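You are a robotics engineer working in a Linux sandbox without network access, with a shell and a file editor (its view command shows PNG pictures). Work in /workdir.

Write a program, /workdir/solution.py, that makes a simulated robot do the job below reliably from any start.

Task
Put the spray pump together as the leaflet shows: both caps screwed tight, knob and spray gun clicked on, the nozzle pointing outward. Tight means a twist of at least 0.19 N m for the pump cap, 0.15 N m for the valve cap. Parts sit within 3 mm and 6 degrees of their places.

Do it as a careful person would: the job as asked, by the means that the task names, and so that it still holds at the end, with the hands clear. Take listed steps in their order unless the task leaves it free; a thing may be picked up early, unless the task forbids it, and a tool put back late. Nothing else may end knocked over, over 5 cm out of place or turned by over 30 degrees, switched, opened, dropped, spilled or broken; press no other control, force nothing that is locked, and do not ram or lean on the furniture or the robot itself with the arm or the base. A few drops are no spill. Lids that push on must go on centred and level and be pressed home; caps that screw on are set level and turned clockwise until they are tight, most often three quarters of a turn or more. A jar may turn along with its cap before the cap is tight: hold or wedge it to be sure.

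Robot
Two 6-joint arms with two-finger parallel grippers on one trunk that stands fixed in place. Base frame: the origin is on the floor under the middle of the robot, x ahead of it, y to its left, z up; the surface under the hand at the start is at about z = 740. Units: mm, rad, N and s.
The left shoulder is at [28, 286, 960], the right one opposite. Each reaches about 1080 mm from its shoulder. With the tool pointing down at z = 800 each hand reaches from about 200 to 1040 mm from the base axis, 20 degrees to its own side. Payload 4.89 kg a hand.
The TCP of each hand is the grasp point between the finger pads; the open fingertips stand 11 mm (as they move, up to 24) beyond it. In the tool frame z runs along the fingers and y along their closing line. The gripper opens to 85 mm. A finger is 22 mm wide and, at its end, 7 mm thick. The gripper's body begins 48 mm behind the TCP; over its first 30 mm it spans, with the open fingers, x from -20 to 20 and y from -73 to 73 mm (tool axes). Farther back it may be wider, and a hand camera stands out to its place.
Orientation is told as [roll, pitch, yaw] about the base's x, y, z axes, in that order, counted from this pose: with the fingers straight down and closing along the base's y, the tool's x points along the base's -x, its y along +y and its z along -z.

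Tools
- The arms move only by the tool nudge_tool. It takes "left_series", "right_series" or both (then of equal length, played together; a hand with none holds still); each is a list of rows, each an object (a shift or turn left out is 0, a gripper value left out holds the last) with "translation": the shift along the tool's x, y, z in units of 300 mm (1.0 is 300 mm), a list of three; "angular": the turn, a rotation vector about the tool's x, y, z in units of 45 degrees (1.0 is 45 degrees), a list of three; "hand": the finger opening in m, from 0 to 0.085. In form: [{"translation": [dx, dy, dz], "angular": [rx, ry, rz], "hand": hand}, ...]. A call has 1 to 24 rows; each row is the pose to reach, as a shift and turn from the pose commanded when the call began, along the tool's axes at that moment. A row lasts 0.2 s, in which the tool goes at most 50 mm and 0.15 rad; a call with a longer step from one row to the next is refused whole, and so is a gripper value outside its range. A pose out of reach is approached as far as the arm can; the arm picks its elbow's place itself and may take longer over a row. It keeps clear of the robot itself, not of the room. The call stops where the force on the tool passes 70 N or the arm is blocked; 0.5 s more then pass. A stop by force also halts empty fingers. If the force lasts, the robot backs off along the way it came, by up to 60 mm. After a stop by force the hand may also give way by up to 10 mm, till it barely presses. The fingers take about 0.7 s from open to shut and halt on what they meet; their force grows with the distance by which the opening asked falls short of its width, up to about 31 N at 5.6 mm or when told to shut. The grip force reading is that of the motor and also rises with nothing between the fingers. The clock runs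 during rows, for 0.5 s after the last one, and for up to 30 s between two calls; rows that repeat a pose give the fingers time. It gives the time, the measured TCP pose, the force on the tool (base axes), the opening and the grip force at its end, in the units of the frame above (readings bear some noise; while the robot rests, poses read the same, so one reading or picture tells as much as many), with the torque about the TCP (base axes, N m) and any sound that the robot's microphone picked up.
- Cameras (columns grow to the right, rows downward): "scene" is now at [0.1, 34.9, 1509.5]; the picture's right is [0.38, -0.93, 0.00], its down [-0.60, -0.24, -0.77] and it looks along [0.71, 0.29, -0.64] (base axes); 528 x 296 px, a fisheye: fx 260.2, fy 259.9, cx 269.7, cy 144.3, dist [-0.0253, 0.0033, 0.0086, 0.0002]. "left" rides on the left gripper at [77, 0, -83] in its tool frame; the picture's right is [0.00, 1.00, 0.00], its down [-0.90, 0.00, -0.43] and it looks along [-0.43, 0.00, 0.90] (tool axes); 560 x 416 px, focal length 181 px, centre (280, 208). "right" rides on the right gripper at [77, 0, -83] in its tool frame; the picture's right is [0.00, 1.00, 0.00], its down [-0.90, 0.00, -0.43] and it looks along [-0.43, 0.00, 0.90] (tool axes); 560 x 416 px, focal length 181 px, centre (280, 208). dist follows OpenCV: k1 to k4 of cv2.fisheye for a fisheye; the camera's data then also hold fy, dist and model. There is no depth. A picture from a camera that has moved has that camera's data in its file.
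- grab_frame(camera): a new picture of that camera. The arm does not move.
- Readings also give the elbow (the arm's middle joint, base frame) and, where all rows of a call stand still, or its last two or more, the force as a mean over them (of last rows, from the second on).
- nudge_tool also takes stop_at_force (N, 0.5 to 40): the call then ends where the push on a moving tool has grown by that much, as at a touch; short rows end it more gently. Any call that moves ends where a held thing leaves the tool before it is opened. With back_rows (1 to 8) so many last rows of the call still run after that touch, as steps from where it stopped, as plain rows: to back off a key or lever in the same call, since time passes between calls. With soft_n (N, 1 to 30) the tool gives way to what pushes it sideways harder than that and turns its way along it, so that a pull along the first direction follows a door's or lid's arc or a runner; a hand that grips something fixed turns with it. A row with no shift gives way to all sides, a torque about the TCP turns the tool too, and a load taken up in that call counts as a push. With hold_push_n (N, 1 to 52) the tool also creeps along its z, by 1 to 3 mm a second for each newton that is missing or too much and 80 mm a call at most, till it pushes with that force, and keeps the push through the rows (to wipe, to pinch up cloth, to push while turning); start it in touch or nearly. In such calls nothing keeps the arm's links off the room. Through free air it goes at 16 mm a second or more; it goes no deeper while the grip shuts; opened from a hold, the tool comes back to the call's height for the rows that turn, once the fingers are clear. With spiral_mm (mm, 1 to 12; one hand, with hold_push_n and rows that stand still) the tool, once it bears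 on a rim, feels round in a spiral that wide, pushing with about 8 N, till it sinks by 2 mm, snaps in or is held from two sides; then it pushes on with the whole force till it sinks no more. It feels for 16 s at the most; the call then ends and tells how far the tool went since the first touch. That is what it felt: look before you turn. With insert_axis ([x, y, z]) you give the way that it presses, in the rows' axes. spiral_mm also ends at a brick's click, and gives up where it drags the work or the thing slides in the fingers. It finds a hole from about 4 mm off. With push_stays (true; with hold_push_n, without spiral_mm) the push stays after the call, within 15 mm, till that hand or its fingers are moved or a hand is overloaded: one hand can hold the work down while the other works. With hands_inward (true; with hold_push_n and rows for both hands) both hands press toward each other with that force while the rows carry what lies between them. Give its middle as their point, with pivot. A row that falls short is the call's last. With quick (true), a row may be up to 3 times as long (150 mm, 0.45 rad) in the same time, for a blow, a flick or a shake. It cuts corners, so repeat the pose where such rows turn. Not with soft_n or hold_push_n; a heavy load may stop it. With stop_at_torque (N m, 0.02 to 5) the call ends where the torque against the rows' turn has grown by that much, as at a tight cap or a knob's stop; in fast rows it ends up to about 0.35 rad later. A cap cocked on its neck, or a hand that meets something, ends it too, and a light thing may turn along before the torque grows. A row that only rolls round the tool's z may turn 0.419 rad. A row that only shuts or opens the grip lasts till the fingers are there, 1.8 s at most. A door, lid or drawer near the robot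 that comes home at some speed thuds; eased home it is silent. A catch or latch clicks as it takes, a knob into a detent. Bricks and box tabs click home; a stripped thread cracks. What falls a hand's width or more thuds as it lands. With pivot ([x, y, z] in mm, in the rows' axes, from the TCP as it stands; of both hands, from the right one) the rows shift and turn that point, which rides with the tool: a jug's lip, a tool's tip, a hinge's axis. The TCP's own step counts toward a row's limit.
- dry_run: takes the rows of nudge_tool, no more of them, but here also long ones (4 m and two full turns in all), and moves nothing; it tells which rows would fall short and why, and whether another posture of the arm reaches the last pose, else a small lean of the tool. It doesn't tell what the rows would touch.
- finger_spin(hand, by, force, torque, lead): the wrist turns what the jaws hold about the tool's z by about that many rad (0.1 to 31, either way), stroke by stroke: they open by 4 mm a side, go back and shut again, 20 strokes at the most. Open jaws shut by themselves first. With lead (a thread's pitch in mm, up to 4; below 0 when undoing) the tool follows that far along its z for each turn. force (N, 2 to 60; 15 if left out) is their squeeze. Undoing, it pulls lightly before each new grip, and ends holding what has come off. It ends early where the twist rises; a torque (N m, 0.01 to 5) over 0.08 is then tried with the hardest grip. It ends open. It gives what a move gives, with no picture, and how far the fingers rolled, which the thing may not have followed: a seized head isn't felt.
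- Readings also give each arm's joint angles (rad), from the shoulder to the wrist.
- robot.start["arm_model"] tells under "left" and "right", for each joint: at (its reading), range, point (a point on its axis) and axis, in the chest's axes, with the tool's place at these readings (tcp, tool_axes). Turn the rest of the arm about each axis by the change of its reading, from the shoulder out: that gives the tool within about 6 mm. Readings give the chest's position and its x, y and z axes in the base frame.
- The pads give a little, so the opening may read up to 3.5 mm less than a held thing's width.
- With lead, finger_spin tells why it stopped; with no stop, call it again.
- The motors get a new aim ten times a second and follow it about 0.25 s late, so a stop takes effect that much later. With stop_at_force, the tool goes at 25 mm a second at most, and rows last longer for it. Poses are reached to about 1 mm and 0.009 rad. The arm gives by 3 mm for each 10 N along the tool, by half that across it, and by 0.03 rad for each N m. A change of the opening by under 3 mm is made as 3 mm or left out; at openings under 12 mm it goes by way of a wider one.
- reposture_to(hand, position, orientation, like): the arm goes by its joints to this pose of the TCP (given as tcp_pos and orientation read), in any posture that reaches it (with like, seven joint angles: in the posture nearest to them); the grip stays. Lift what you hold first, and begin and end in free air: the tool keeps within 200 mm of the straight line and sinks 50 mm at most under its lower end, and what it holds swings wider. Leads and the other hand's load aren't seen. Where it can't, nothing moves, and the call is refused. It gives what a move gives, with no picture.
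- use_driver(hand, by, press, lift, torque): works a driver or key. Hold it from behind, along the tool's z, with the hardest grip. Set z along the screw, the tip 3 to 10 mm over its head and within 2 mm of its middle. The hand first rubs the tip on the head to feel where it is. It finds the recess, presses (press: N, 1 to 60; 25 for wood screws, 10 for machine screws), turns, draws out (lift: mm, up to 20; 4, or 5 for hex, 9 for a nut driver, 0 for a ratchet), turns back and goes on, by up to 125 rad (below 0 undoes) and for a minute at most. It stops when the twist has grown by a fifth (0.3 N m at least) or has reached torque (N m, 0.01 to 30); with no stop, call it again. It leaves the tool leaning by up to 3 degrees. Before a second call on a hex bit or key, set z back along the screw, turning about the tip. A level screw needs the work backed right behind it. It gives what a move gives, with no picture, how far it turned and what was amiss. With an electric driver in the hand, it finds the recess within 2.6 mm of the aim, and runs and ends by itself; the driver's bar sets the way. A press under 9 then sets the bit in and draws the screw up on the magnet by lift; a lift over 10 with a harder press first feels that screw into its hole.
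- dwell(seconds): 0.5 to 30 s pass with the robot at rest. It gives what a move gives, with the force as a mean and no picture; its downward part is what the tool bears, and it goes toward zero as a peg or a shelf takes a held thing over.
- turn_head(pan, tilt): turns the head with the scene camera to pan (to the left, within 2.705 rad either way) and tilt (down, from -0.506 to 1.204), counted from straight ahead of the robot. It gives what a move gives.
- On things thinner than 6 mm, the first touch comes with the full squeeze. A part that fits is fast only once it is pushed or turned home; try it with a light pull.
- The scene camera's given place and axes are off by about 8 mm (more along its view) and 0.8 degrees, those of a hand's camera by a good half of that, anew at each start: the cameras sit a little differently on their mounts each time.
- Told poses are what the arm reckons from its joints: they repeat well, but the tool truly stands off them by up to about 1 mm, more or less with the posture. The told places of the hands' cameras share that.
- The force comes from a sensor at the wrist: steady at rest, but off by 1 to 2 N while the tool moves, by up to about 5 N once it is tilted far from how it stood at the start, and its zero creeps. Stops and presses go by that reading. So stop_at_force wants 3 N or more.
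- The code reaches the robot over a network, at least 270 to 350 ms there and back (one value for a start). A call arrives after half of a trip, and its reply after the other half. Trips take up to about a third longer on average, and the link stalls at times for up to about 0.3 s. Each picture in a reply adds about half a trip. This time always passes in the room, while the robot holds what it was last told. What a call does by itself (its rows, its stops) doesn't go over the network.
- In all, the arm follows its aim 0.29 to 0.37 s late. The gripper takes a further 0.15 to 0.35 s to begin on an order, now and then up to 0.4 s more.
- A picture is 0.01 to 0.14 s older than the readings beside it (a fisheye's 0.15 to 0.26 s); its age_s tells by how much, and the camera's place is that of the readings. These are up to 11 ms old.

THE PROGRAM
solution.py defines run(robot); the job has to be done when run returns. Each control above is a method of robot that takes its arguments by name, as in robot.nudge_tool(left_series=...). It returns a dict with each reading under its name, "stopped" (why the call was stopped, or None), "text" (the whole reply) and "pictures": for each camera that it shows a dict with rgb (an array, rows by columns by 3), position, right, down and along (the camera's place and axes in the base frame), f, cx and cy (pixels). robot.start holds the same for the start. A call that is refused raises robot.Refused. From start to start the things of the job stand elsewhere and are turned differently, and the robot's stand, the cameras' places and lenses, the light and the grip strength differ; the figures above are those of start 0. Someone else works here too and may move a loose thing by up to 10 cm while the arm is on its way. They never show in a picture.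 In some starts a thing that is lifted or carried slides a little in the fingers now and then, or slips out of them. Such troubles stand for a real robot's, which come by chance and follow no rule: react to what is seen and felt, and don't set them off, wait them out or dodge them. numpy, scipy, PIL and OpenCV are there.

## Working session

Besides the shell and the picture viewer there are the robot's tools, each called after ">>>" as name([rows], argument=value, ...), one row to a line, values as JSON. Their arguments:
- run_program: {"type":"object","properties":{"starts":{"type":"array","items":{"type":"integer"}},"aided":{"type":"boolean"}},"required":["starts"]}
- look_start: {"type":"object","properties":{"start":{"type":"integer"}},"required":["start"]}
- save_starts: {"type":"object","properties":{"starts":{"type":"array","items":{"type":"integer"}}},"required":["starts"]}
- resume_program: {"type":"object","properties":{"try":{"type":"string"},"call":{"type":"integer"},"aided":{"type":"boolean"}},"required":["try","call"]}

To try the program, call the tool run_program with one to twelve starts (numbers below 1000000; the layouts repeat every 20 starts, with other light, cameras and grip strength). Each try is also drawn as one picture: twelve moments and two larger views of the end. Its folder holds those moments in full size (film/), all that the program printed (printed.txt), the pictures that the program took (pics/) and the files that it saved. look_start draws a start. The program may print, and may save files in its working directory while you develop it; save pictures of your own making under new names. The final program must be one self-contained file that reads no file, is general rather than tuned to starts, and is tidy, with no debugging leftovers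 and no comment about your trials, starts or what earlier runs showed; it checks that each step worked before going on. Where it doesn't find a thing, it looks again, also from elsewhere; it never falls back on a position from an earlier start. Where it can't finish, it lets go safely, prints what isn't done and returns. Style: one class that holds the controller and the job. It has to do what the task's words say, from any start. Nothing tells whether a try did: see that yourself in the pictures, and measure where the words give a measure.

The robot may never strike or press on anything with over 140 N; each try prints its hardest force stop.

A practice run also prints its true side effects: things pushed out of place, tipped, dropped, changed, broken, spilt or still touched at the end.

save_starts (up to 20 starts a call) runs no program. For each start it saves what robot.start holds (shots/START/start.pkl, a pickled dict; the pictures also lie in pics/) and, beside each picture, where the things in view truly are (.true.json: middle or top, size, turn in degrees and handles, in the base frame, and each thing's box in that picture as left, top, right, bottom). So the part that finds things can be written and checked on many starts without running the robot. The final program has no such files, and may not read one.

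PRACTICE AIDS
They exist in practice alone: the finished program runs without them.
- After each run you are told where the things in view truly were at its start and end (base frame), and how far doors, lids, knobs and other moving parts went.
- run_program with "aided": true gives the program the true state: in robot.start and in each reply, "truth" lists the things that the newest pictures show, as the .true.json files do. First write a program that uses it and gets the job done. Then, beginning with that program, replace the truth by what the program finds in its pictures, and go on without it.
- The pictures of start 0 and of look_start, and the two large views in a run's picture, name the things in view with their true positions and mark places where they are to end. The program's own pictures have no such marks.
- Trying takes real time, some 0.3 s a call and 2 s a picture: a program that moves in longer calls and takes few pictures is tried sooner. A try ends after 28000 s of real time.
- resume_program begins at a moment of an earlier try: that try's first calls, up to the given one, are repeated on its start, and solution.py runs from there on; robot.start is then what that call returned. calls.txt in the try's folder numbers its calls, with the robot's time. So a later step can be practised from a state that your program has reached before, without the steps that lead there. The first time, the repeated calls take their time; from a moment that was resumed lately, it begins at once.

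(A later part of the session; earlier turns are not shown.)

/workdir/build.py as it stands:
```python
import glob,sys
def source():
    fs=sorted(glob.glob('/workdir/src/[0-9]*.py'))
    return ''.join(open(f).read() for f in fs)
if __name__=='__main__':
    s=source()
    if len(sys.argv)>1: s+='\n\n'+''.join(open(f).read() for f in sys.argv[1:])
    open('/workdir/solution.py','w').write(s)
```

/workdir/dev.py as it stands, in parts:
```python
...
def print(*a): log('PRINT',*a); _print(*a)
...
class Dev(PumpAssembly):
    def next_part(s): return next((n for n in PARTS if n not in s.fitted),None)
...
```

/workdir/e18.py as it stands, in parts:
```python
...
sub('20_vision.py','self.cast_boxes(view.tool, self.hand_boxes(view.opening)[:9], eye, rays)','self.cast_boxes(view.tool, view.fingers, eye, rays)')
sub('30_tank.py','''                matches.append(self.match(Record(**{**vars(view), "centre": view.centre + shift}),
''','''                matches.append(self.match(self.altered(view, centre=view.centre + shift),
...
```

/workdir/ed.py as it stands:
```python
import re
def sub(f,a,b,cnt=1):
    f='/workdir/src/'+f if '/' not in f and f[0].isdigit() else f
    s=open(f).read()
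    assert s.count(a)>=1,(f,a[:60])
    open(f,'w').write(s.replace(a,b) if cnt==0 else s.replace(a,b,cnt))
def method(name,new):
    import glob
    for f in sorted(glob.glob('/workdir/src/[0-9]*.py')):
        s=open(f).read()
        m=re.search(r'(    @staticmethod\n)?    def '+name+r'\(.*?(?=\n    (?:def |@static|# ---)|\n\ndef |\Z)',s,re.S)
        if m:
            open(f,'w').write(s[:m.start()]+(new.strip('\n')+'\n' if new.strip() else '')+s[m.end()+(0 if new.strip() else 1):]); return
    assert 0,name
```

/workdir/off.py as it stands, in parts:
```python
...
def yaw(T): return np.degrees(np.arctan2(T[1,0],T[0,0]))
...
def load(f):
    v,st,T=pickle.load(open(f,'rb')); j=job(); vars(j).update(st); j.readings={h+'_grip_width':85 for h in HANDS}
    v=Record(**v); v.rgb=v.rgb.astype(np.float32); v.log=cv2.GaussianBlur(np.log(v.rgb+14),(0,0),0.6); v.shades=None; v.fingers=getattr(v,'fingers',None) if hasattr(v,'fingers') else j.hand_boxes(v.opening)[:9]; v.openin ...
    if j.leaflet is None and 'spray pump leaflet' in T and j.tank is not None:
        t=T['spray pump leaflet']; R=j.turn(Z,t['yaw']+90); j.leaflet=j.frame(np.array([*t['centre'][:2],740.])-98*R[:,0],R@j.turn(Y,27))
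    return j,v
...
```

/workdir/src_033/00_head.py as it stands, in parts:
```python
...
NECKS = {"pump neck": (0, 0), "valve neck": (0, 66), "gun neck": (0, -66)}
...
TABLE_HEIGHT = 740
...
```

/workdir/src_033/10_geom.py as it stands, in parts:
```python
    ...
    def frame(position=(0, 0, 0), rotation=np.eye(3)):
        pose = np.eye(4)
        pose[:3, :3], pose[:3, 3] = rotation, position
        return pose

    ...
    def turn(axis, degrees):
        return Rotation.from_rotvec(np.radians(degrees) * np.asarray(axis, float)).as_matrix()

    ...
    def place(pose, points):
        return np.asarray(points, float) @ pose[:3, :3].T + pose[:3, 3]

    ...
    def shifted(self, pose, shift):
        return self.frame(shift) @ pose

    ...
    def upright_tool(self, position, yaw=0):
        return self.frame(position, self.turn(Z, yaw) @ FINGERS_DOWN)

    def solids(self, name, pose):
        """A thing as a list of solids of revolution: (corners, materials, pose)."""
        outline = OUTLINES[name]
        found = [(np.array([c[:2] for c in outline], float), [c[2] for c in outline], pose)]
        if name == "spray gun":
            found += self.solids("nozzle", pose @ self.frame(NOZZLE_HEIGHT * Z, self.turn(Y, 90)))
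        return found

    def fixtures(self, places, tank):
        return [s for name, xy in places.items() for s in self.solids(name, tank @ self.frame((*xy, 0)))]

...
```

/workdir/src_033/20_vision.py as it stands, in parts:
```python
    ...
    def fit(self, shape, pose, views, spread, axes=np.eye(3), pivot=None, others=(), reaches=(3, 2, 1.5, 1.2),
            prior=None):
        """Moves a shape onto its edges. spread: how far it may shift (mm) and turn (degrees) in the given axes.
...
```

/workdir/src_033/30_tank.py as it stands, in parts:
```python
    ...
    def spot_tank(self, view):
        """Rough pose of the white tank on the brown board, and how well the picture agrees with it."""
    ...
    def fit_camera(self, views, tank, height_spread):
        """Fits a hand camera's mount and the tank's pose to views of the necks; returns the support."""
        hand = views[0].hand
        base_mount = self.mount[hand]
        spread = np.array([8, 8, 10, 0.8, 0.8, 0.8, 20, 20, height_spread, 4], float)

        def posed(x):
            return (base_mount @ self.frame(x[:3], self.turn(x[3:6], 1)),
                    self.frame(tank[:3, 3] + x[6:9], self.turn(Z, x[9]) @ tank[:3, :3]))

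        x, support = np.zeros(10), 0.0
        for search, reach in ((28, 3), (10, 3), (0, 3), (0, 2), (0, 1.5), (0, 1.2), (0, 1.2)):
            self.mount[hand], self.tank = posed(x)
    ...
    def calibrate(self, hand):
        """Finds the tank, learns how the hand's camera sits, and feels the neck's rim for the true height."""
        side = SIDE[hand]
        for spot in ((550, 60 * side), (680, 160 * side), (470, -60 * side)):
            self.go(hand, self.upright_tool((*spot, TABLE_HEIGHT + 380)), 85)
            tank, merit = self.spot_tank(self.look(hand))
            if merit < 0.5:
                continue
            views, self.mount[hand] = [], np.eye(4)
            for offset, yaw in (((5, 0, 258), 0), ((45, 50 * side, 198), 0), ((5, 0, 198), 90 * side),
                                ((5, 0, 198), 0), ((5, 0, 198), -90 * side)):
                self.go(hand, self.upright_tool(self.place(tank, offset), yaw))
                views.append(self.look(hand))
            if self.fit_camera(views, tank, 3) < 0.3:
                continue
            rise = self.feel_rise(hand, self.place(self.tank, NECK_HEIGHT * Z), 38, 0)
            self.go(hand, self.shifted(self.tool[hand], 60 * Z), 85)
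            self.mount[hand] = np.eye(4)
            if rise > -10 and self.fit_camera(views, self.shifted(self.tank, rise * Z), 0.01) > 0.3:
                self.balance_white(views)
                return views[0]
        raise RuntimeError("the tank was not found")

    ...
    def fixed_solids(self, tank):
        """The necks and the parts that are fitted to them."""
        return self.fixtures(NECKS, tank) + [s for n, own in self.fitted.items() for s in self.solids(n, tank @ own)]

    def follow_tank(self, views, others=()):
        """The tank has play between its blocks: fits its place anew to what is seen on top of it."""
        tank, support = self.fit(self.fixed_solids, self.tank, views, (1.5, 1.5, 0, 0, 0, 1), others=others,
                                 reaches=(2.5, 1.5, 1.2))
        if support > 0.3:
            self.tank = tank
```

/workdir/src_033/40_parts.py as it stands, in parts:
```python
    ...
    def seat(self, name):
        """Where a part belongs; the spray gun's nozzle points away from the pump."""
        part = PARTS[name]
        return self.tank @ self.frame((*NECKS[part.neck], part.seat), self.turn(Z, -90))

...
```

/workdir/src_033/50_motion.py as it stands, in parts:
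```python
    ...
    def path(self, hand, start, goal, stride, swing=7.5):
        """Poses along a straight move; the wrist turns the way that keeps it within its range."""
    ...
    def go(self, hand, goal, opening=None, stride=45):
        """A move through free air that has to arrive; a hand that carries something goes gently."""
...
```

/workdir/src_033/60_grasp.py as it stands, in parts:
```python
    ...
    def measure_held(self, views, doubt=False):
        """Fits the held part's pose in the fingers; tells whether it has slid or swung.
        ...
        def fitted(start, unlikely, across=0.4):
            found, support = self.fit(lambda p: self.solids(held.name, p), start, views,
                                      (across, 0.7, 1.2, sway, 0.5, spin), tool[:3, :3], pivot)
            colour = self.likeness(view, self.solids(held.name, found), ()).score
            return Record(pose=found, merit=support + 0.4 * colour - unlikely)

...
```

View /workdir/pics/a.png

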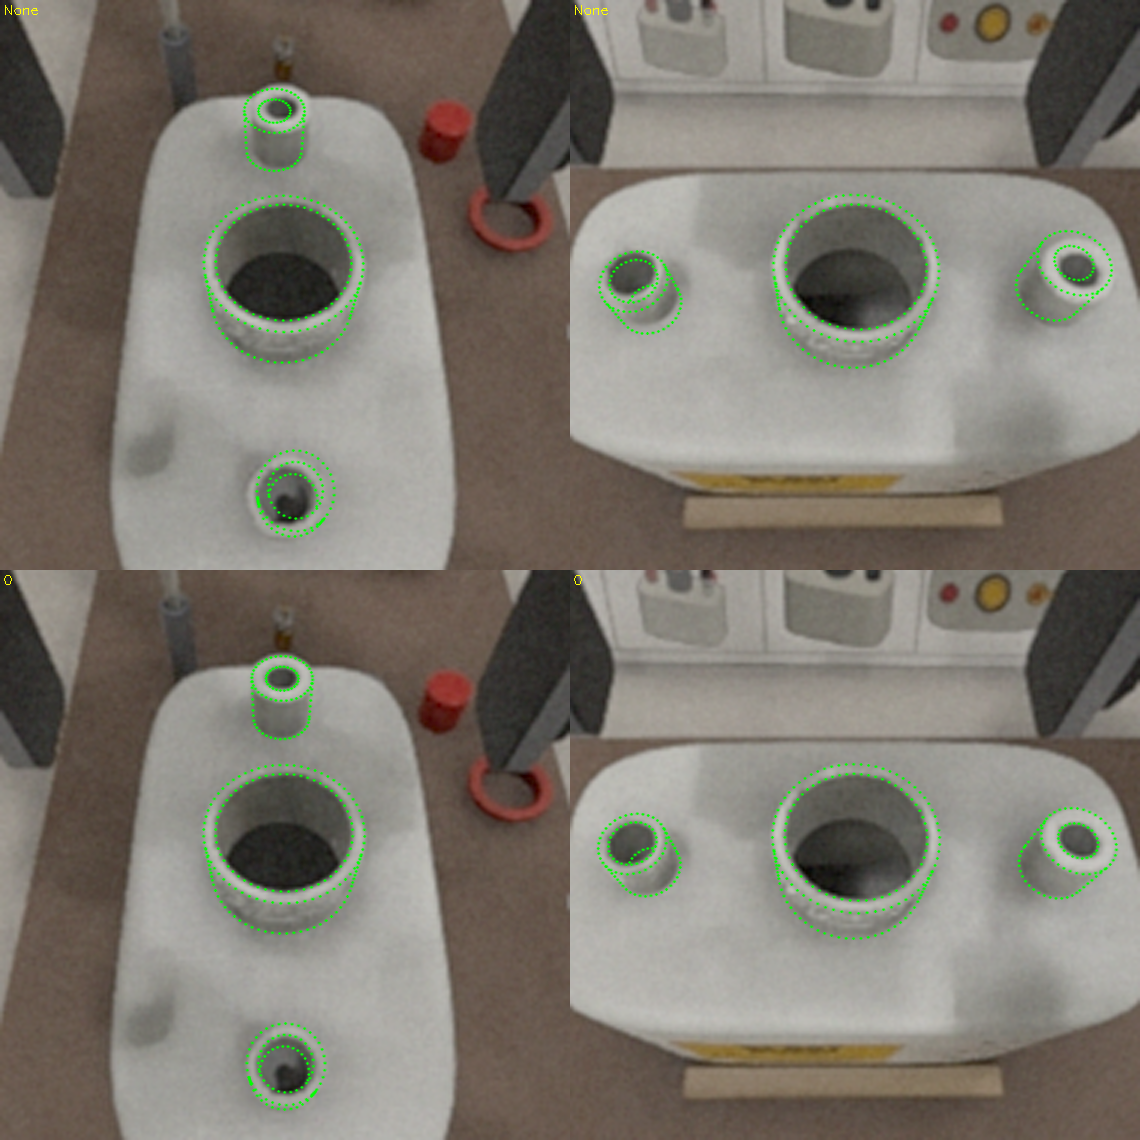

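```bash
cd /workdir && for d in runs/033_*; do echo -n "${d:14}: "; grep -E "tank d" $d/log.txt | awk '{print $NF}' | tr '\n' ' '; echo; done; cat > t32.py <<'EOF'
from off import *
from multiprocessing import Pool
def one(d):
    out=[]
    for f in sorted(glob.glob(d+'/*_insert.pkl')):
        j,v=load(f)
        if j.held.name not in('suction tube',): continue
        others=j.solids(j.held.name,v.tool@j.held.pose); row=[]
        for dy in (-4,-2,0,2,4):
            st=j.tank@j.frame(rotation=j.turn(Z,dy))
            t,s=j.fit(lambda p:j.fixtures(NECKS,p)+[s for n,o in j.fitted.items() for s in j.solids(n,p@o)],st,[v],(1.5,1.5,0,0,0,1),others=others,reaches=(2.5,1.5,1.2))
            row.append('%.1f:%.2f'%(yaw(t),s))
        g=[]
        for dx in(-3,0,3):
            st=j.shifted(j.tank,dx*X)
            t,s=j.fit(lambda p:j.fixtures(['gun neck'] and {'gun neck':NECKS['gun neck']},p),st,[v],(2,2,0,0,0,0),others=others+j.fixed_solids(j.tank)[3:],reaches=(2.5,1.5,1.2))
            g.append('%s:%.2f'%(str(j.place(t,(0,-66,0))[:2].round(1)),s))
        out.append(f"{d[5:]} {os.path.basename(f)[:4]} was {yaw(j.tank):.1f} neck {j.place(j.tank,(0,-66,0))[:2].round(1)} | "+' '.join(row)+' | '+' '.join(g)); break
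    return out
if __name__=='__main__':
    for o in Pool(2).map(one,sorted(glob.glob('runs/033_*'))): print(*o,sep='\n')
EOF
python3 t32.py; sed -n 1,200p src/10_geom.py | grep -n "def fixtures" -A6
```

```text
300: -0.1 0.0 -0.2 -2.3 -1.8 -1.5 -1.2 -1.6 -1.5 -1.8 -1.5 -1.7 -1.7 -1.5 -1.8 -1.3 -0.8 -0.6 
301: 2.9 2.8 2.5 3.3 3.2 3.1 2.6 2.5 2.6 2.4 2.4 1.8 2.1 2.2 2.4 2.5 2.4 2.0 1.9 1.9 0.5 0.1 0.4 
302: 0.1 0.2 0.2 -1.8 -1.8 -1.1 -1.1 -0.8 -1.0 -1.0 -1.0 -1.6 -1.8 -1.6 -1.6 -1.4 -1.2 -1.7 
303: -0.0 0.2 0.2 -0.8 -1.0 -0.9 -0.9 -1.3 -1.0 -0.9 -0.9 -1.2 -1.4 -1.3 -1.6 -0.6 -0.6 0.2 
304: -0.1 0.0 -0.1 -1.1 -1.2 -1.1 -1.1 -1.0 -1.2 -1.2 -1.1 -2.0 -2.2 -2.2 -2.3 -2.2 -2.2 -1.9 
305: 0.3 0.4 0.5 -0.8 -0.7 -0.9 -0.9 -0.6 -0.8 -1.0 -0.6 -1.7 -1.8 -1.7 -1.8 -1.1 -1.1 -0.2 
306: -0.2 0.0 -0.3 -1.6 -1.2 -1.4 -1.3 -1.4 -1.3 -1.3 -1.2 -2.1 -2.4 -2.2 -2.0 -1.6 -1.7 -1.6 
307: 0.0 -0.0 -0.0 -1.7 -1.8 -0.9 -1.1 -1.1 -1.1 -1.3 -1.1 -2.3 -2.1 -1.9 -2.0 -1.9 -1.9 -1.4 
308: 0.1 0.3 0.2 -2.1 -2.3 -1.5 -1.4 -1.4 -1.3 -1.2 -1.1 -1.4 -1.6 -0.4 -1.2 -0.2 -0.7 -0.4 
309: -0.2 -0.9 -0.9 -1.9 -1.2 -0.9 -0.4 -0.9 -0.5 -1.1 -1.1 -2.0 -2.0 -2.0 -2.2 -2.0 -2.0 -2.0 
310: 0.0 0.4 0.6 -1.5 -1.5 -1.1 -0.6 -0.6 -0.2 -0.4 -0.2 -1.4 -1.5 -1.1 -1.5 -1.0 -1.2 -0.8 
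311: 0.1 -0.0 -0.2 -1.6 -1.3 -1.5 -1.3 -1.4 -1.4 -1.5 -1.3 -2.2 -1.9 -1.9 -2.0 -1.8 -1.5 -2.0 
033_start300 0330 was -1.5 neck [681.4 -46.2] | -5.9:0.55 -2.0:0.76 -1.8:0.76 -1.5:0.77 2.8:0.52 | [681.2 -46.8]:0.73 [681.4 -46.8]:0.74 [681.5 -46.8]:0.73
033_start301 0335 was 2.2 neck [538.7  53.1] | -1.8:0.75 -1.6:0.73 2.4:0.52 3.5:0.52 6.2:0.50 | [532.9  53.2]:0.73 [538.6  52.6]:0.33 [541.2  53.6]:0.18
033_start302 0310 was -1.6 neck [582.6 -95.9] | -6.0:0.63 -1.9:0.73 -1.7:0.73 -1.4:0.74 2.4:0.59 | [582.3 -96.6]:0.85 [582.5 -96.6]:0.84 [585.6 -92.8]:0.54
033_start303 0324 was -1.3 neck [631.9  54. ] | -5.7:0.67 -1.8:0.83 -1.5:0.83 -1.4:0.82 3.0:0.62 | [631.8  54.3]:0.72 [631.9  54.3]:0.72 [632.   54.3]:0.71
033_start304 0330 was -2.2 neck [481.9   3.6] | -5.8:0.67 -2.6:0.83 -2.3:0.83 -2.0:0.82 2.5:0.60 | [481.8   4.2]:0.75 [482.3   3.9]:0.67 [482.5   3.8]:0.73
033_start305 0316 was -1.7 neck [632.5   2.2] | -6.4:0.55 -2.2:0.72 -1.8:0.69 -1.5:0.70 2.6:0.47 | [632.6   2.3]:0.70 [633.    2.2]:0.62 [633.3   2.2]:0.57
033_start306 0375 was -2.2 neck [632.2   3.9] | -5.9:0.50 -2.1:0.78 -2.0:0.78 -1.8:0.77 2.7:0.52 | [631.8   3.2]:0.67 [632.    3.1]:0.67 [632.2   3.1]:0.69
033_start307 0325 was -1.9 neck [631.7  52.9] | -5.7:0.60 -2.4:0.72 -2.0:0.75 -1.4:0.75 2.8:0.52 | [632.   53.1]:0.72 [632.3  53.1]:0.76 [632.4  53.1]:0.76
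033_start308 0404 was -0.4 neck [634.3 -44.7] | -2.3:0.74 -1.7:0.76 -1.2:0.80 0.3:0.68 3.5:0.58 | [632.4 -44.7]:0.80 [632.5 -44.7]:0.78 [638.3 -44.9]:0.38
033_start309 0310 was -2.0 neck [631.  -96.4] | -6.4:0.65 -2.4:0.84 -2.2:0.85 -2.0:0.84 2.5:0.60 | [631.1 -96.3]:0.85 [631.3 -96.3]:0.85 [631.4 -96.3]:0.85
033_start310 0315 was -1.1 neck [482.3   3.1] | -4.7:0.58 -1.7:0.77 -1.5:0.77 -1.2:0.76 3.2:0.52 | [481.9   2.3]:0.65 [482.1   2.2]:0.70 [485.5   5.4]:0.53
033_start311 0310 was -1.9 neck [581.5   4.4] | -5.7:0.61 -2.2:0.82 -2.0:0.83 -1.8:0.83 2.5:0.59 | [580.9   4. ]:0.72 [581.2   3.9]:0.70 [584.5   7. ]:0.58
56:    def fixtures(self, places, tank):
57-        return [s for name, xy in places.items() for s in self.solids(name, tank @ self.frame((*xy, 0)))]
58-
59-    def skin(self, solids, spacing):
60-        """Points on the surface of solids; with a wide spacing, on their rims alone."""
61-        points = []
62-        for corners, _, pose in solids:
```

```bash
cd /workdir && cat > e23.py <<'EOF'
from ed import *
sub('30_tank.py','''        base_mount = self.mount[hand]
''','')
sub('30_tank.py','''            return (base_mount @ self.frame(x[:3], self.turn(x[3:6], 1)),''','''            return (self.frame(x[:3], self.turn(x[3:6], 1)),''')
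sub('30_tank.py','''            self.go(hand, self.upright_tool((*spot, TABLE_HEIGHT + 380)), 85)
''','''            views, self.mount[hand] = [], np.eye(4)
            self.go(hand, self.upright_tool((*spot, TABLE_HEIGHT + 380)), 85)
''')
sub('30_tank.py','''                continue
            views, self.mount[hand] = [], np.eye(4)
''','''                continue
''')
sub('30_tank.py','''            if self.fit_camera(views, tank, 3) < 0.3:
''','''            tank = max((self.spun(tank, yaw) for yaw in range(-6, 7, 2)), key=lambda t: self.fit_camera(views, t, 3))
            if self.fit_camera(views, tank, 3) < 0.3:
''')
sub('30_tank.py','''            self.mount[hand] = np.eye(4)
            if rise''','''            if rise''')
method('follow_tank','''
    def follow_tank(self, views, others=()):
        """The tank has play between its blocks: fits its place anew to what is seen on top of it."""
        def fitted(start):
            return self.fit(self.fixed_solids, start, views, (1.5, 1.5, 0, 0, 0, 1), others=others,
                            reaches=(2.5, 1.5, 1.2))

        tank, support = fitted(self.tank)
        for yaw, shift in product((-3, 0, 3), (-3, 0, 3)):
            other, merit = fitted(self.shifted(self.spun(self.tank, yaw), shift * self.tank[:3, 0]))
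            if merit > support + 0.06:
                tank, support = fitted(other)
        if support > 0.3:
            self.tank = tank
''')
EOF
python3 e23.py; sed -n 1,55p src/10_geom.py; grep -n "self.frame(rotation=" src/*.py
```

```text
    # ---------------------------------------------------------------- geometry

    @staticmethod
    def frame(position=(0, 0, 0), rotation=np.eye(3)):
        pose = np.eye(4)
        pose[:3, :3], pose[:3, 3] = rotation, position
        return pose

    @staticmethod
    def turn(axis, degrees):
        return Rotation.from_rotvec(np.radians(degrees) * np.asarray(axis, float)).as_matrix()

    @staticmethod
    def place(pose, points):
        return np.asarray(points, float) @ pose[:3, :3].T + pose[:3, 3]

    @staticmethod
    def local(pose, points):
        return (np.asarray(points, float) - pose[:3, 3]) @ pose[:3, :3]

    @staticmethod
    def unit(vectors):
        return vectors / (np.linalg.norm(vectors, axis=-1, keepdims=True) + 1e-12)

    @staticmethod
    def angle(a, b):
        """Degrees between two unit vectors."""
        return float(np.degrees(np.arccos(np.clip(a @ b, -1, 1))))

    @staticmethod
    def askew(a, b):
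        """Degrees by which one pose is turned from another."""
        return float(np.degrees(Rotation.from_matrix(a[:3, :3].T @ b[:3, :3]).magnitude()))

    def align(self, a, b):
        """The shortest rotation that lays one unit vector on another."""
        return self.turn(self.unit(np.cross(a, b)), self.angle(a, b))

    def shifted(self, pose, shift):
        return self.frame(shift) @ pose

    def swung(self, pose, rotation, pivot):
        return self.frame(pivot - rotation @ pivot, rotation) @ pose

    def upright_tool(self, position, yaw=0):
        return self.frame(position, self.turn(Z, yaw) @ FINGERS_DOWN)

    def solids(self, name, pose):
        """A thing as a list of solids of revolution: (corners, materials, pose)."""
        outline = OUTLINES[name]
        found = [(np.array([c[:2] for c in outline], float), [c[2] for c in outline], pose)]
        if name == "spray gun":
            found += self.solids("nozzle", pose @ self.frame(NOZZLE_HEIGHT * Z, self.turn(Y, 90)))
        return found

src/40_parts.py:260:            start = pose @ self.frame(rotation=self.turn(Z, spin))
src/70_job.py:17:            pose = self.seat(name) @ self.frame(rotation=self.turn(Z, spin))
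```

```bash
cd /workdir && cat > e24.py <<'EOF'
from ed import *
sub('10_geom.py','''    def upright_tool(''','''    def spun(self, pose, degrees):
        """A pose turned about its own z axis."""
        return pose @ self.frame(rotation=self.turn(Z, degrees))

    def upright_tool(''')
sub('40_parts.py','pose @ self.frame(rotation=self.turn(Z, spin))','self.spun(pose, spin)')
sub('70_job.py','self.seat(name) @ self.frame(rotation=self.turn(Z, spin))','self.spun(self.seat(name), spin)')
method('follow_tank','''
    def follow_tank(self, views, others=()):
        """The tank has play between its blocks: fits its place anew to what is seen on top of it."""
        def fitted(start):
            return self.fit(self.fixed_solids, start, views, (1.5, 1.5, 0, 0, 0, 1), others=others,
                            reaches=(2.5, 1.5, 1.2))

        tank, support = fitted(self.tank)
        starts = [self.spun(self.tank, yaw) for yaw in (-3, 3)]
        starts += [self.shifted(self.tank, shift) for shift in (-3 * X, 3 * X, -3 * Y, 3 * Y)]
        other, merit = max(map(fitted, starts), key=lambda found: found[1])
        if merit > support + 0.06:
            tank, support = fitted(other)
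        if support > 0.3:
            self.tank = tank
''')
EOF
python3 e24.py; cat > t33.py <<'EOF'
from off import *
from multiprocessing import Pool
def one(d):
    out=[]; fs=sorted(glob.glob(d+'/*_calibrate.pkl'))
    if len(fs)!=12: return [(d,'n',len(fs))]
    for k in (0,6):
        L=[load(f) for f in fs[k:k+6]]; j=L[0][0]; v0=L[0][1]; views=[v for _,v in L[1:]]; h=v0.hand
        tank,merit=j.spot_tank(v0); y0=yaw(tank)
        s0=j.fit_camera(views,tank,3); ya=yaw(j.tank)
        t=max((j.spun(tank,y) for y in range(-6,7,2)),key=lambda t:j.fit_camera(views,t,3)); s=j.fit_camera(views,t,3)
        out.append((d[5:],h,y0,ya,s0,yaw(j.tank),s))
    return out
if __name__=='__main__':
    R=[r for o in Pool(2).map(one,sorted(glob.glob('runs/019_*')+glob.glob('runs/02[3459]_*')+glob.glob('runs/033_*'))) for r in o]
    print([r for r in R if len(r)==3]); R=[r for r in R if len(r)>3]; A=np.array([r[2:] for r in R])
    print('spot yaw',np.unique(A[:,0].round(1),return_counts=True)); print('old',np.sort(np.abs(A[:,1]))[-5:],np.sort(A[:,2])[:5]); print('new',np.sort(np.abs(A[:,3]))[-5:],np.sort(A[:,4])[:5],A[:,3].std())
EOF
time python3 t33.py
```

```text
[]
spot yaw (array([-1.5,  0. ,  1.5,  3. ]), array([ 10, 115,   5,   2]))
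old [0.43 0.53 1.09 1.23 3.75] [0.36 0.39 0.4  0.43 0.48]
new [0.47 0.47 0.52 1.09 1.23] [0.39 0.4  0.48 0.51 0.52] 0.22333309726599473
real	6m50.267s
user	12m1.530s
sys	0m25.709s
```

```bash
cd /workdir && cat > t34.py <<'EOF'
from off import *
from multiprocessing import Pool
def old(j,views,others):
    t,s=j.fit(j.fixed_solids,j.tank,views,(1.5,1.5,0,0,0,1),others=others,reaches=(2.5,1.5,1.2)); return (t if s>0.3 else j.tank),s
def one(d):
    out=[]; rng=np.random.default_rng(1)
    for f in sorted(glob.glob(d+'/*_insert.pkl')):
        j,v=load(f); n=j.held.name; j.measure_held([v]); others=j.solids(n,v.tool@j.held.pose); t0=j.tank
        a,s=old(j,[v],others); c=time.process_time(); j.follow_tank([v],others); c=time.process_time()-c; b=j.tank
        def dist(p,q): return np.linalg.norm(j.place(p,[(0,66,0),(0,-66,0)])-j.place(q,[(0,66,0),(0,-66,0)]),axis=1).max()
        j.tank=j.shifted(j.spun(b,rng.uniform(-3.5,3.5)),np.r_[rng.uniform(-3,3,2),0]); e0=dist(old(j,[v],others)[0],b); j.follow_tank([v],others)
        out.append((d[5:],os.path.basename(f)[:4],n,dist(a,b),yaw(a),yaw(b),s,e0,dist(j.tank,b),c))
    return out
if __name__=='__main__':
    R=[r for o in Pool(2).map(one,sorted(glob.glob('runs/033_*')+glob.glob('runs/029_*')+glob.glob('runs/025_*'))) for r in o]
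    for r in R:
        if r[3]>0.3: print(*[x if isinstance(x,str) else round(float(x),2) for x in r])
    A=np.array([r[3:] for r in R]); print(len(A),'perturbed: old>1.5',(A[:,4]>1.5).mean(),'new>1.5',(A[:,5]>1.5).mean(),'new>2.5',(A[:,5]>2.5).mean(),'cpu',A[:,6].mean(),A[:,6].max(),'min support',np.sort(A[:,3])[:8])
EOF
time python3 t34.py
```

```text
025_start231 0583 spray gun 1.86 -0.83 -0.3 0.33 4.78 4.78 0.63
029_start224 0427 spray gun 3.59 -3.2 -3.22 0.32 5.07 0.54 0.54
029_start226 0347 knob 1.26 -2.0 -1.42 0.51 3.59 0.22 0.47
029_start244 0264 barrel 6.86 -1.91 1.7 0.3 1.88 1.88 0.28
029_start258 0402 knob 2.1 -3.58 -2.91 0.73 2.8 2.8 0.46
029_start258 0522 spray gun 3.93 -3.39 -0.74 0.33 4.79 3.75 0.63
033_start301 0169 gasket 5.4 3.16 -1.31 0.43 0.51 0.51 0.18
033_start301 0197 barrel 5.44 2.63 -1.95 0.55 0.32 0.32 0.23
033_start301 0225 piston 5.24 2.63 -1.75 0.57 0.12 0.12 0.31
033_start301 0254 pump cap 5.13 2.37 -1.98 0.53 0.25 0.25 0.4
033_start301 0310 knob 5.05 2.1 -1.97 0.55 0.33 0.33 0.47
033_start301 0335 suction tube 5.26 2.36 -1.83 0.52 0.54 0.54 0.56
033_start301 0346 suction tube 5.7 2.51 -1.89 0.55 3.4 0.02 0.52
033_start301 0357 suction tube 5.1 2.43 -1.66 0.54 0.98 0.06 0.57
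033_start301 0398 suction tube 4.97 2.03 -1.99 0.65 0.08 0.08 0.47
033_start301 0409 suction tube 4.57 1.95 -1.82 0.62 0.6 0.6 0.47
033_start301 0420 suction tube 4.23 1.87 -1.64 0.62 1.91 0.15 0.49
033_start303 0366 spray gun 2.5 -0.65 -0.39 0.27 5.08 5.36 0.56
033_start305 0357 spray gun 3.49 -1.15 -3.6 0.26 5.07 0.19 0.54
033_start306 0417 spray gun 4.52 -1.69 -4.94 0.62 4.53 0.84 0.58
266 perturbed: old>1.5 0.4548872180451128 new>1.5 0.16165413533834586 new>2.5 0.12406015037593984 cpu 0.29722720320676693 0.6361182400000001 min support [0.16 0.21 0.23 0.26 0.26 0.27 0.29 0.3 ]
real	1m53.851s
user	3m34.122s
sys	0m0.744s
```

```bash
cd /workdir && cat > e25.py <<'EOF'
from ed import *
method('follow_tank','''
    def follow_tank(self, views, others=()):
        """The tank has play between its blocks: fits its place anew to what is seen on top of it.

        With views from more than one side it is also looked for a little farther off."""
        def fitted(start):
            return self.fit(self.fixed_solids, start, views, (1.5, 1.5, 0, 0, 0, 1), others=others,
                            reaches=(2.5, 1.5, 1.2))

        tank, support = fitted(self.tank)
        if len(views) > 1:
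            starts = [self.spun(self.tank, yaw) for yaw in (-3, 3)]
            starts += [self.shifted(self.tank, shift) for shift in (-3 * X, 3 * X, -3 * Y, 3 * Y)]
            other, merit = max(map(fitted, starts), key=lambda found: found[1])
            if merit > support + 0.06:
                tank, support = fitted(other)
        if support > 0.3:
            self.tank = tank
''')
EOF
python3 e25.py; cat > t35.py <<'EOF'
from off import *
from multiprocessing import Pool
def old(j,views,others):
    t,s=j.fit(j.fixed_solids,j.tank,views,(1.5,1.5,0,0,0,1),others=others,reaches=(2.5,1.5,1.2)); return (t if s>0.3 else j.tank),s
def one(d):
    out=[]; rng=np.random.default_rng(1); fs=sorted(glob.glob(d+'/*_inspect.pkl'))
    for f,g in zip(fs[::2],fs[1::2]):
        (_,u),(j,v)=load(f),load(g); V=[u,v]; n=j.next_part(); others=j.solids(n,j.loose[n]); t0=j.tank
        a,s=old(j,V,others); c=time.process_time(); j.follow_tank(V,others); c=time.process_time()-c; b=j.tank
        def dist(p,q): return np.linalg.norm(j.place(p,[(0,66,0),(0,-66,0)])-j.place(q,[(0,66,0),(0,-66,0)]),axis=1).max()
        j.tank=j.shifted(j.spun(b,rng.uniform(-3.5,3.5)),np.r_[rng.uniform(-3,3,2),0]); e0=dist(old(j,V,others)[0],b); j.follow_tank(V,others)
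        t=v.T.get('pump tank')
        out.append((d[5:],os.path.basename(f)[:4],n,dist(a,b),yaw(a),yaw(b),s,e0,dist(j.tank,b),c,t['yaw']+90 if t else np.nan,dist(t0,b)))
    return out
if __name__=='__main__':
    R=[r for o in Pool(2).map(one,sorted(glob.glob('runs/033_*')+glob.glob('runs/029_*')+glob.glob('runs/025_*')+glob.glob('runs/024_*'))) for r in o]
    for r in R:
        if r[3]>0.3 or abs(r[5]-r[10])>1.6: print(*[x if isinstance(x,str) else round(float(x),2) for x in r])
    A=np.array([r[3:] for r in R]); print(len(A),'perturbed: old>1.5',(A[:,4]>1.5).mean(),'new>1.5',(A[:,5]>1.5).mean(),'new>2.5',(A[:,5]>2.5).mean(),'cpu',A[:,6].mean(),A[:,6].max(),'min support',np.sort(A[:,3])[:8],'moved',np.sort(A[:,8])[-20:])
EOF
time python3 t35.py
```

```text
024_start200 0151 valve cap 2.76 -0.28 -2.61 0.46 0.53 0.53 0.32 -3.0 3.52
024_start200 0343 pump cap 0.0 -1.33 -1.33 0.6 0.1 0.1 0.71 -3.0 0.76
024_start200 0398 suction tube 0.0 -0.79 -0.79 0.72 0.26 0.26 0.8 -3.0 1.21
024_start201 0148 valve cap 2.02 -0.69 -2.38 0.55 2.0 0.01 0.27 -2.0 3.55
024_start201 0302 pump cap 0.0 -1.36 -1.36 0.6 0.08 0.08 0.73 -3.0 0.49
024_start202 0191 gasket 2.25 -2.02 -0.98 0.49 0.17 0.17 0.4 -2.0 3.14
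024_start207 0420 spray gun 0.0 -1.09 -1.09 0.68 1.2 1.2 0.99 -3.0 3.9
024_start207 0441 spray gun 0.0 -0.09 -0.09 0.74 1.89 0.11 1.17 -2.0 3.44
024_start207 0461 spray gun 0.87 0.5 1.24 0.67 0.26 0.26 1.15 0.0 2.54
024_start207 0481 spray gun 0.0 0.63 0.63 0.71 0.91 0.91 1.13 -1.0 0.52
024_start207 0541 spray gun 0.0 -0.2 -0.2 0.72 0.19 0.19 1.04 -2.0 1.37
024_start207 0561 spray gun 0.0 -0.34 -0.34 0.75 0.06 0.06 0.98 -2.0 0.4
024_start212 0287 pump cap 3.39 -1.68 -3.21 0.44 0.4 0.4 0.83 -3.0 4.3
024_start212 0425 spray gun 0.0 -4.09 -4.09 0.64 0.92 0.92 1.05 -2.0 2.54
024_start216 0135 valve cap 1.96 -0.23 -1.92 0.46 0.76 0.76 0.33 -3.0 3.1
024_start216 0162 gasket 0.0 -1.37 -1.37 0.69 0.15 0.15 0.35 -3.0 2.41
024_start216 0216 piston 0.0 -1.34 -1.34 0.75 0.1 0.1 0.6 -3.0 0.66
024_start218 0393 knob 0.0 -1.27 -1.27 0.82 0.12 0.12 0.86 -3.0 0.35
024_start218 0420 suction tube 0.0 -1.11 -1.11 0.74 0.43 0.43 0.93 -3.0 0.3
024_start218 0455 spray gun 0.0 -0.77 -0.77 0.69 1.02 1.02 0.89 -3.0 1.13
025_start200 0472 spray gun 0.0 -0.18 -0.18 0.62 1.49 1.49 0.93 -2.0 2.45
025_start228 0629 pump cap 0.0 -1.38 -1.38 0.64 0.1 0.1 0.65 -3.0 2.13
025_start230 0330 pump cap 0.0 -1.35 -1.35 0.45 0.7 0.7 0.67 -3.0 0.47
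025_start231 0594 spray gun 0.0 -0.28 -0.28 0.6 1.37 1.37 0.95 -2.0 1.21
025_start233 0340 suction tube 2.01 -0.39 0.97 0.64 0.22 0.22 1.05 0.0 5.63
029_start226 0492 spray gun 0.0 -3.98 -3.98 0.71 0.53 0.53 0.97 -2.0 0.33
029_start230 0543 spray gun 0.0 -1.31 -1.31 0.74 0.36 0.36 1.12 -3.0 1.71
029_start231 0348 valve cap 1.45 -0.4 -1.64 0.63 0.27 0.27 0.36 -1.0 3.32
029_start243 0441 suction tube 0.0 -1.15 -1.15 0.74 0.15 0.15 1.06 -3.0 0.94
029_start243 0511 spray gun 0.0 -0.06 -0.06 0.67 1.55 1.55 1.03 -2.0 2.61
029_start244 0162 gasket 5.41 -1.91 1.85 0.3 1.62 1.62 0.4 1.0 5.41
033_start301 0154 valve cap 5.3 3.27 -1.32 0.57 1.18 1.18 0.3 nan 5.01
033_start301 0180 gasket 5.15 3.09 -1.15 0.35 0.28 0.28 0.35 nan 5.52
033_start301 0210 barrel 5.55 2.45 -1.92 0.43 2.8 0.01 0.51 nan 5.32
033_start301 0238 piston 5.28 2.38 -2.1 0.57 0.06 0.06 0.64 nan 5.73
033_start301 0294 pump cap 5.27 1.81 -2.58 0.39 0.04 0.04 0.84 nan 6.0
033_start301 0322 knob 5.16 2.2 -1.94 0.48 0.23 0.23 0.96 nan 4.76
033_start303 0133 valve cap 1.86 -0.79 -2.4 0.6 0.35 0.35 0.31 nan 3.41
033_start308 0212 gasket 1.26 -1.48 -0.94 0.59 0.03 0.03 0.34 nan 2.31
368 perturbed: old>1.5 0.30978260869565216 new>1.5 0.09510869565217392 new>2.5 0.03804347826086957 cpu 0.6023406981168489 1.1715040240000008 min support [0.3  0.35 0.37 0.39 0.39 0.43 0.43 0.44] moved [3.28 3.32 3.32 3.41 3.44 3.52 3.54 3.55 3.63 3.7  3.9  4.3  4.76 5.01 5.32 5.41 5.52 5.63 5.73 6.  ]
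real	4m34.983s
user	8m32.808s
sys	0m1.554s
```

```bash
cd /workdir && python3 build.py && python3 lint.py x; cp -r src src_034; cp solution.py clean_034.py; wc solution.py; grep -nE "open\(|pickle|truth|import " solution.py; awk 'length>120' solution.py | wc -l
```

```text
unused: set()
  1870  12251 105893 solution.py
2:from itertools import product
3:from types import SimpleNamespace as Record
5:import cv2
6:import numpy as np
7:from scipy.spatial import cKDTree
8:from scipy.spatial.transform import Rotation
0
```

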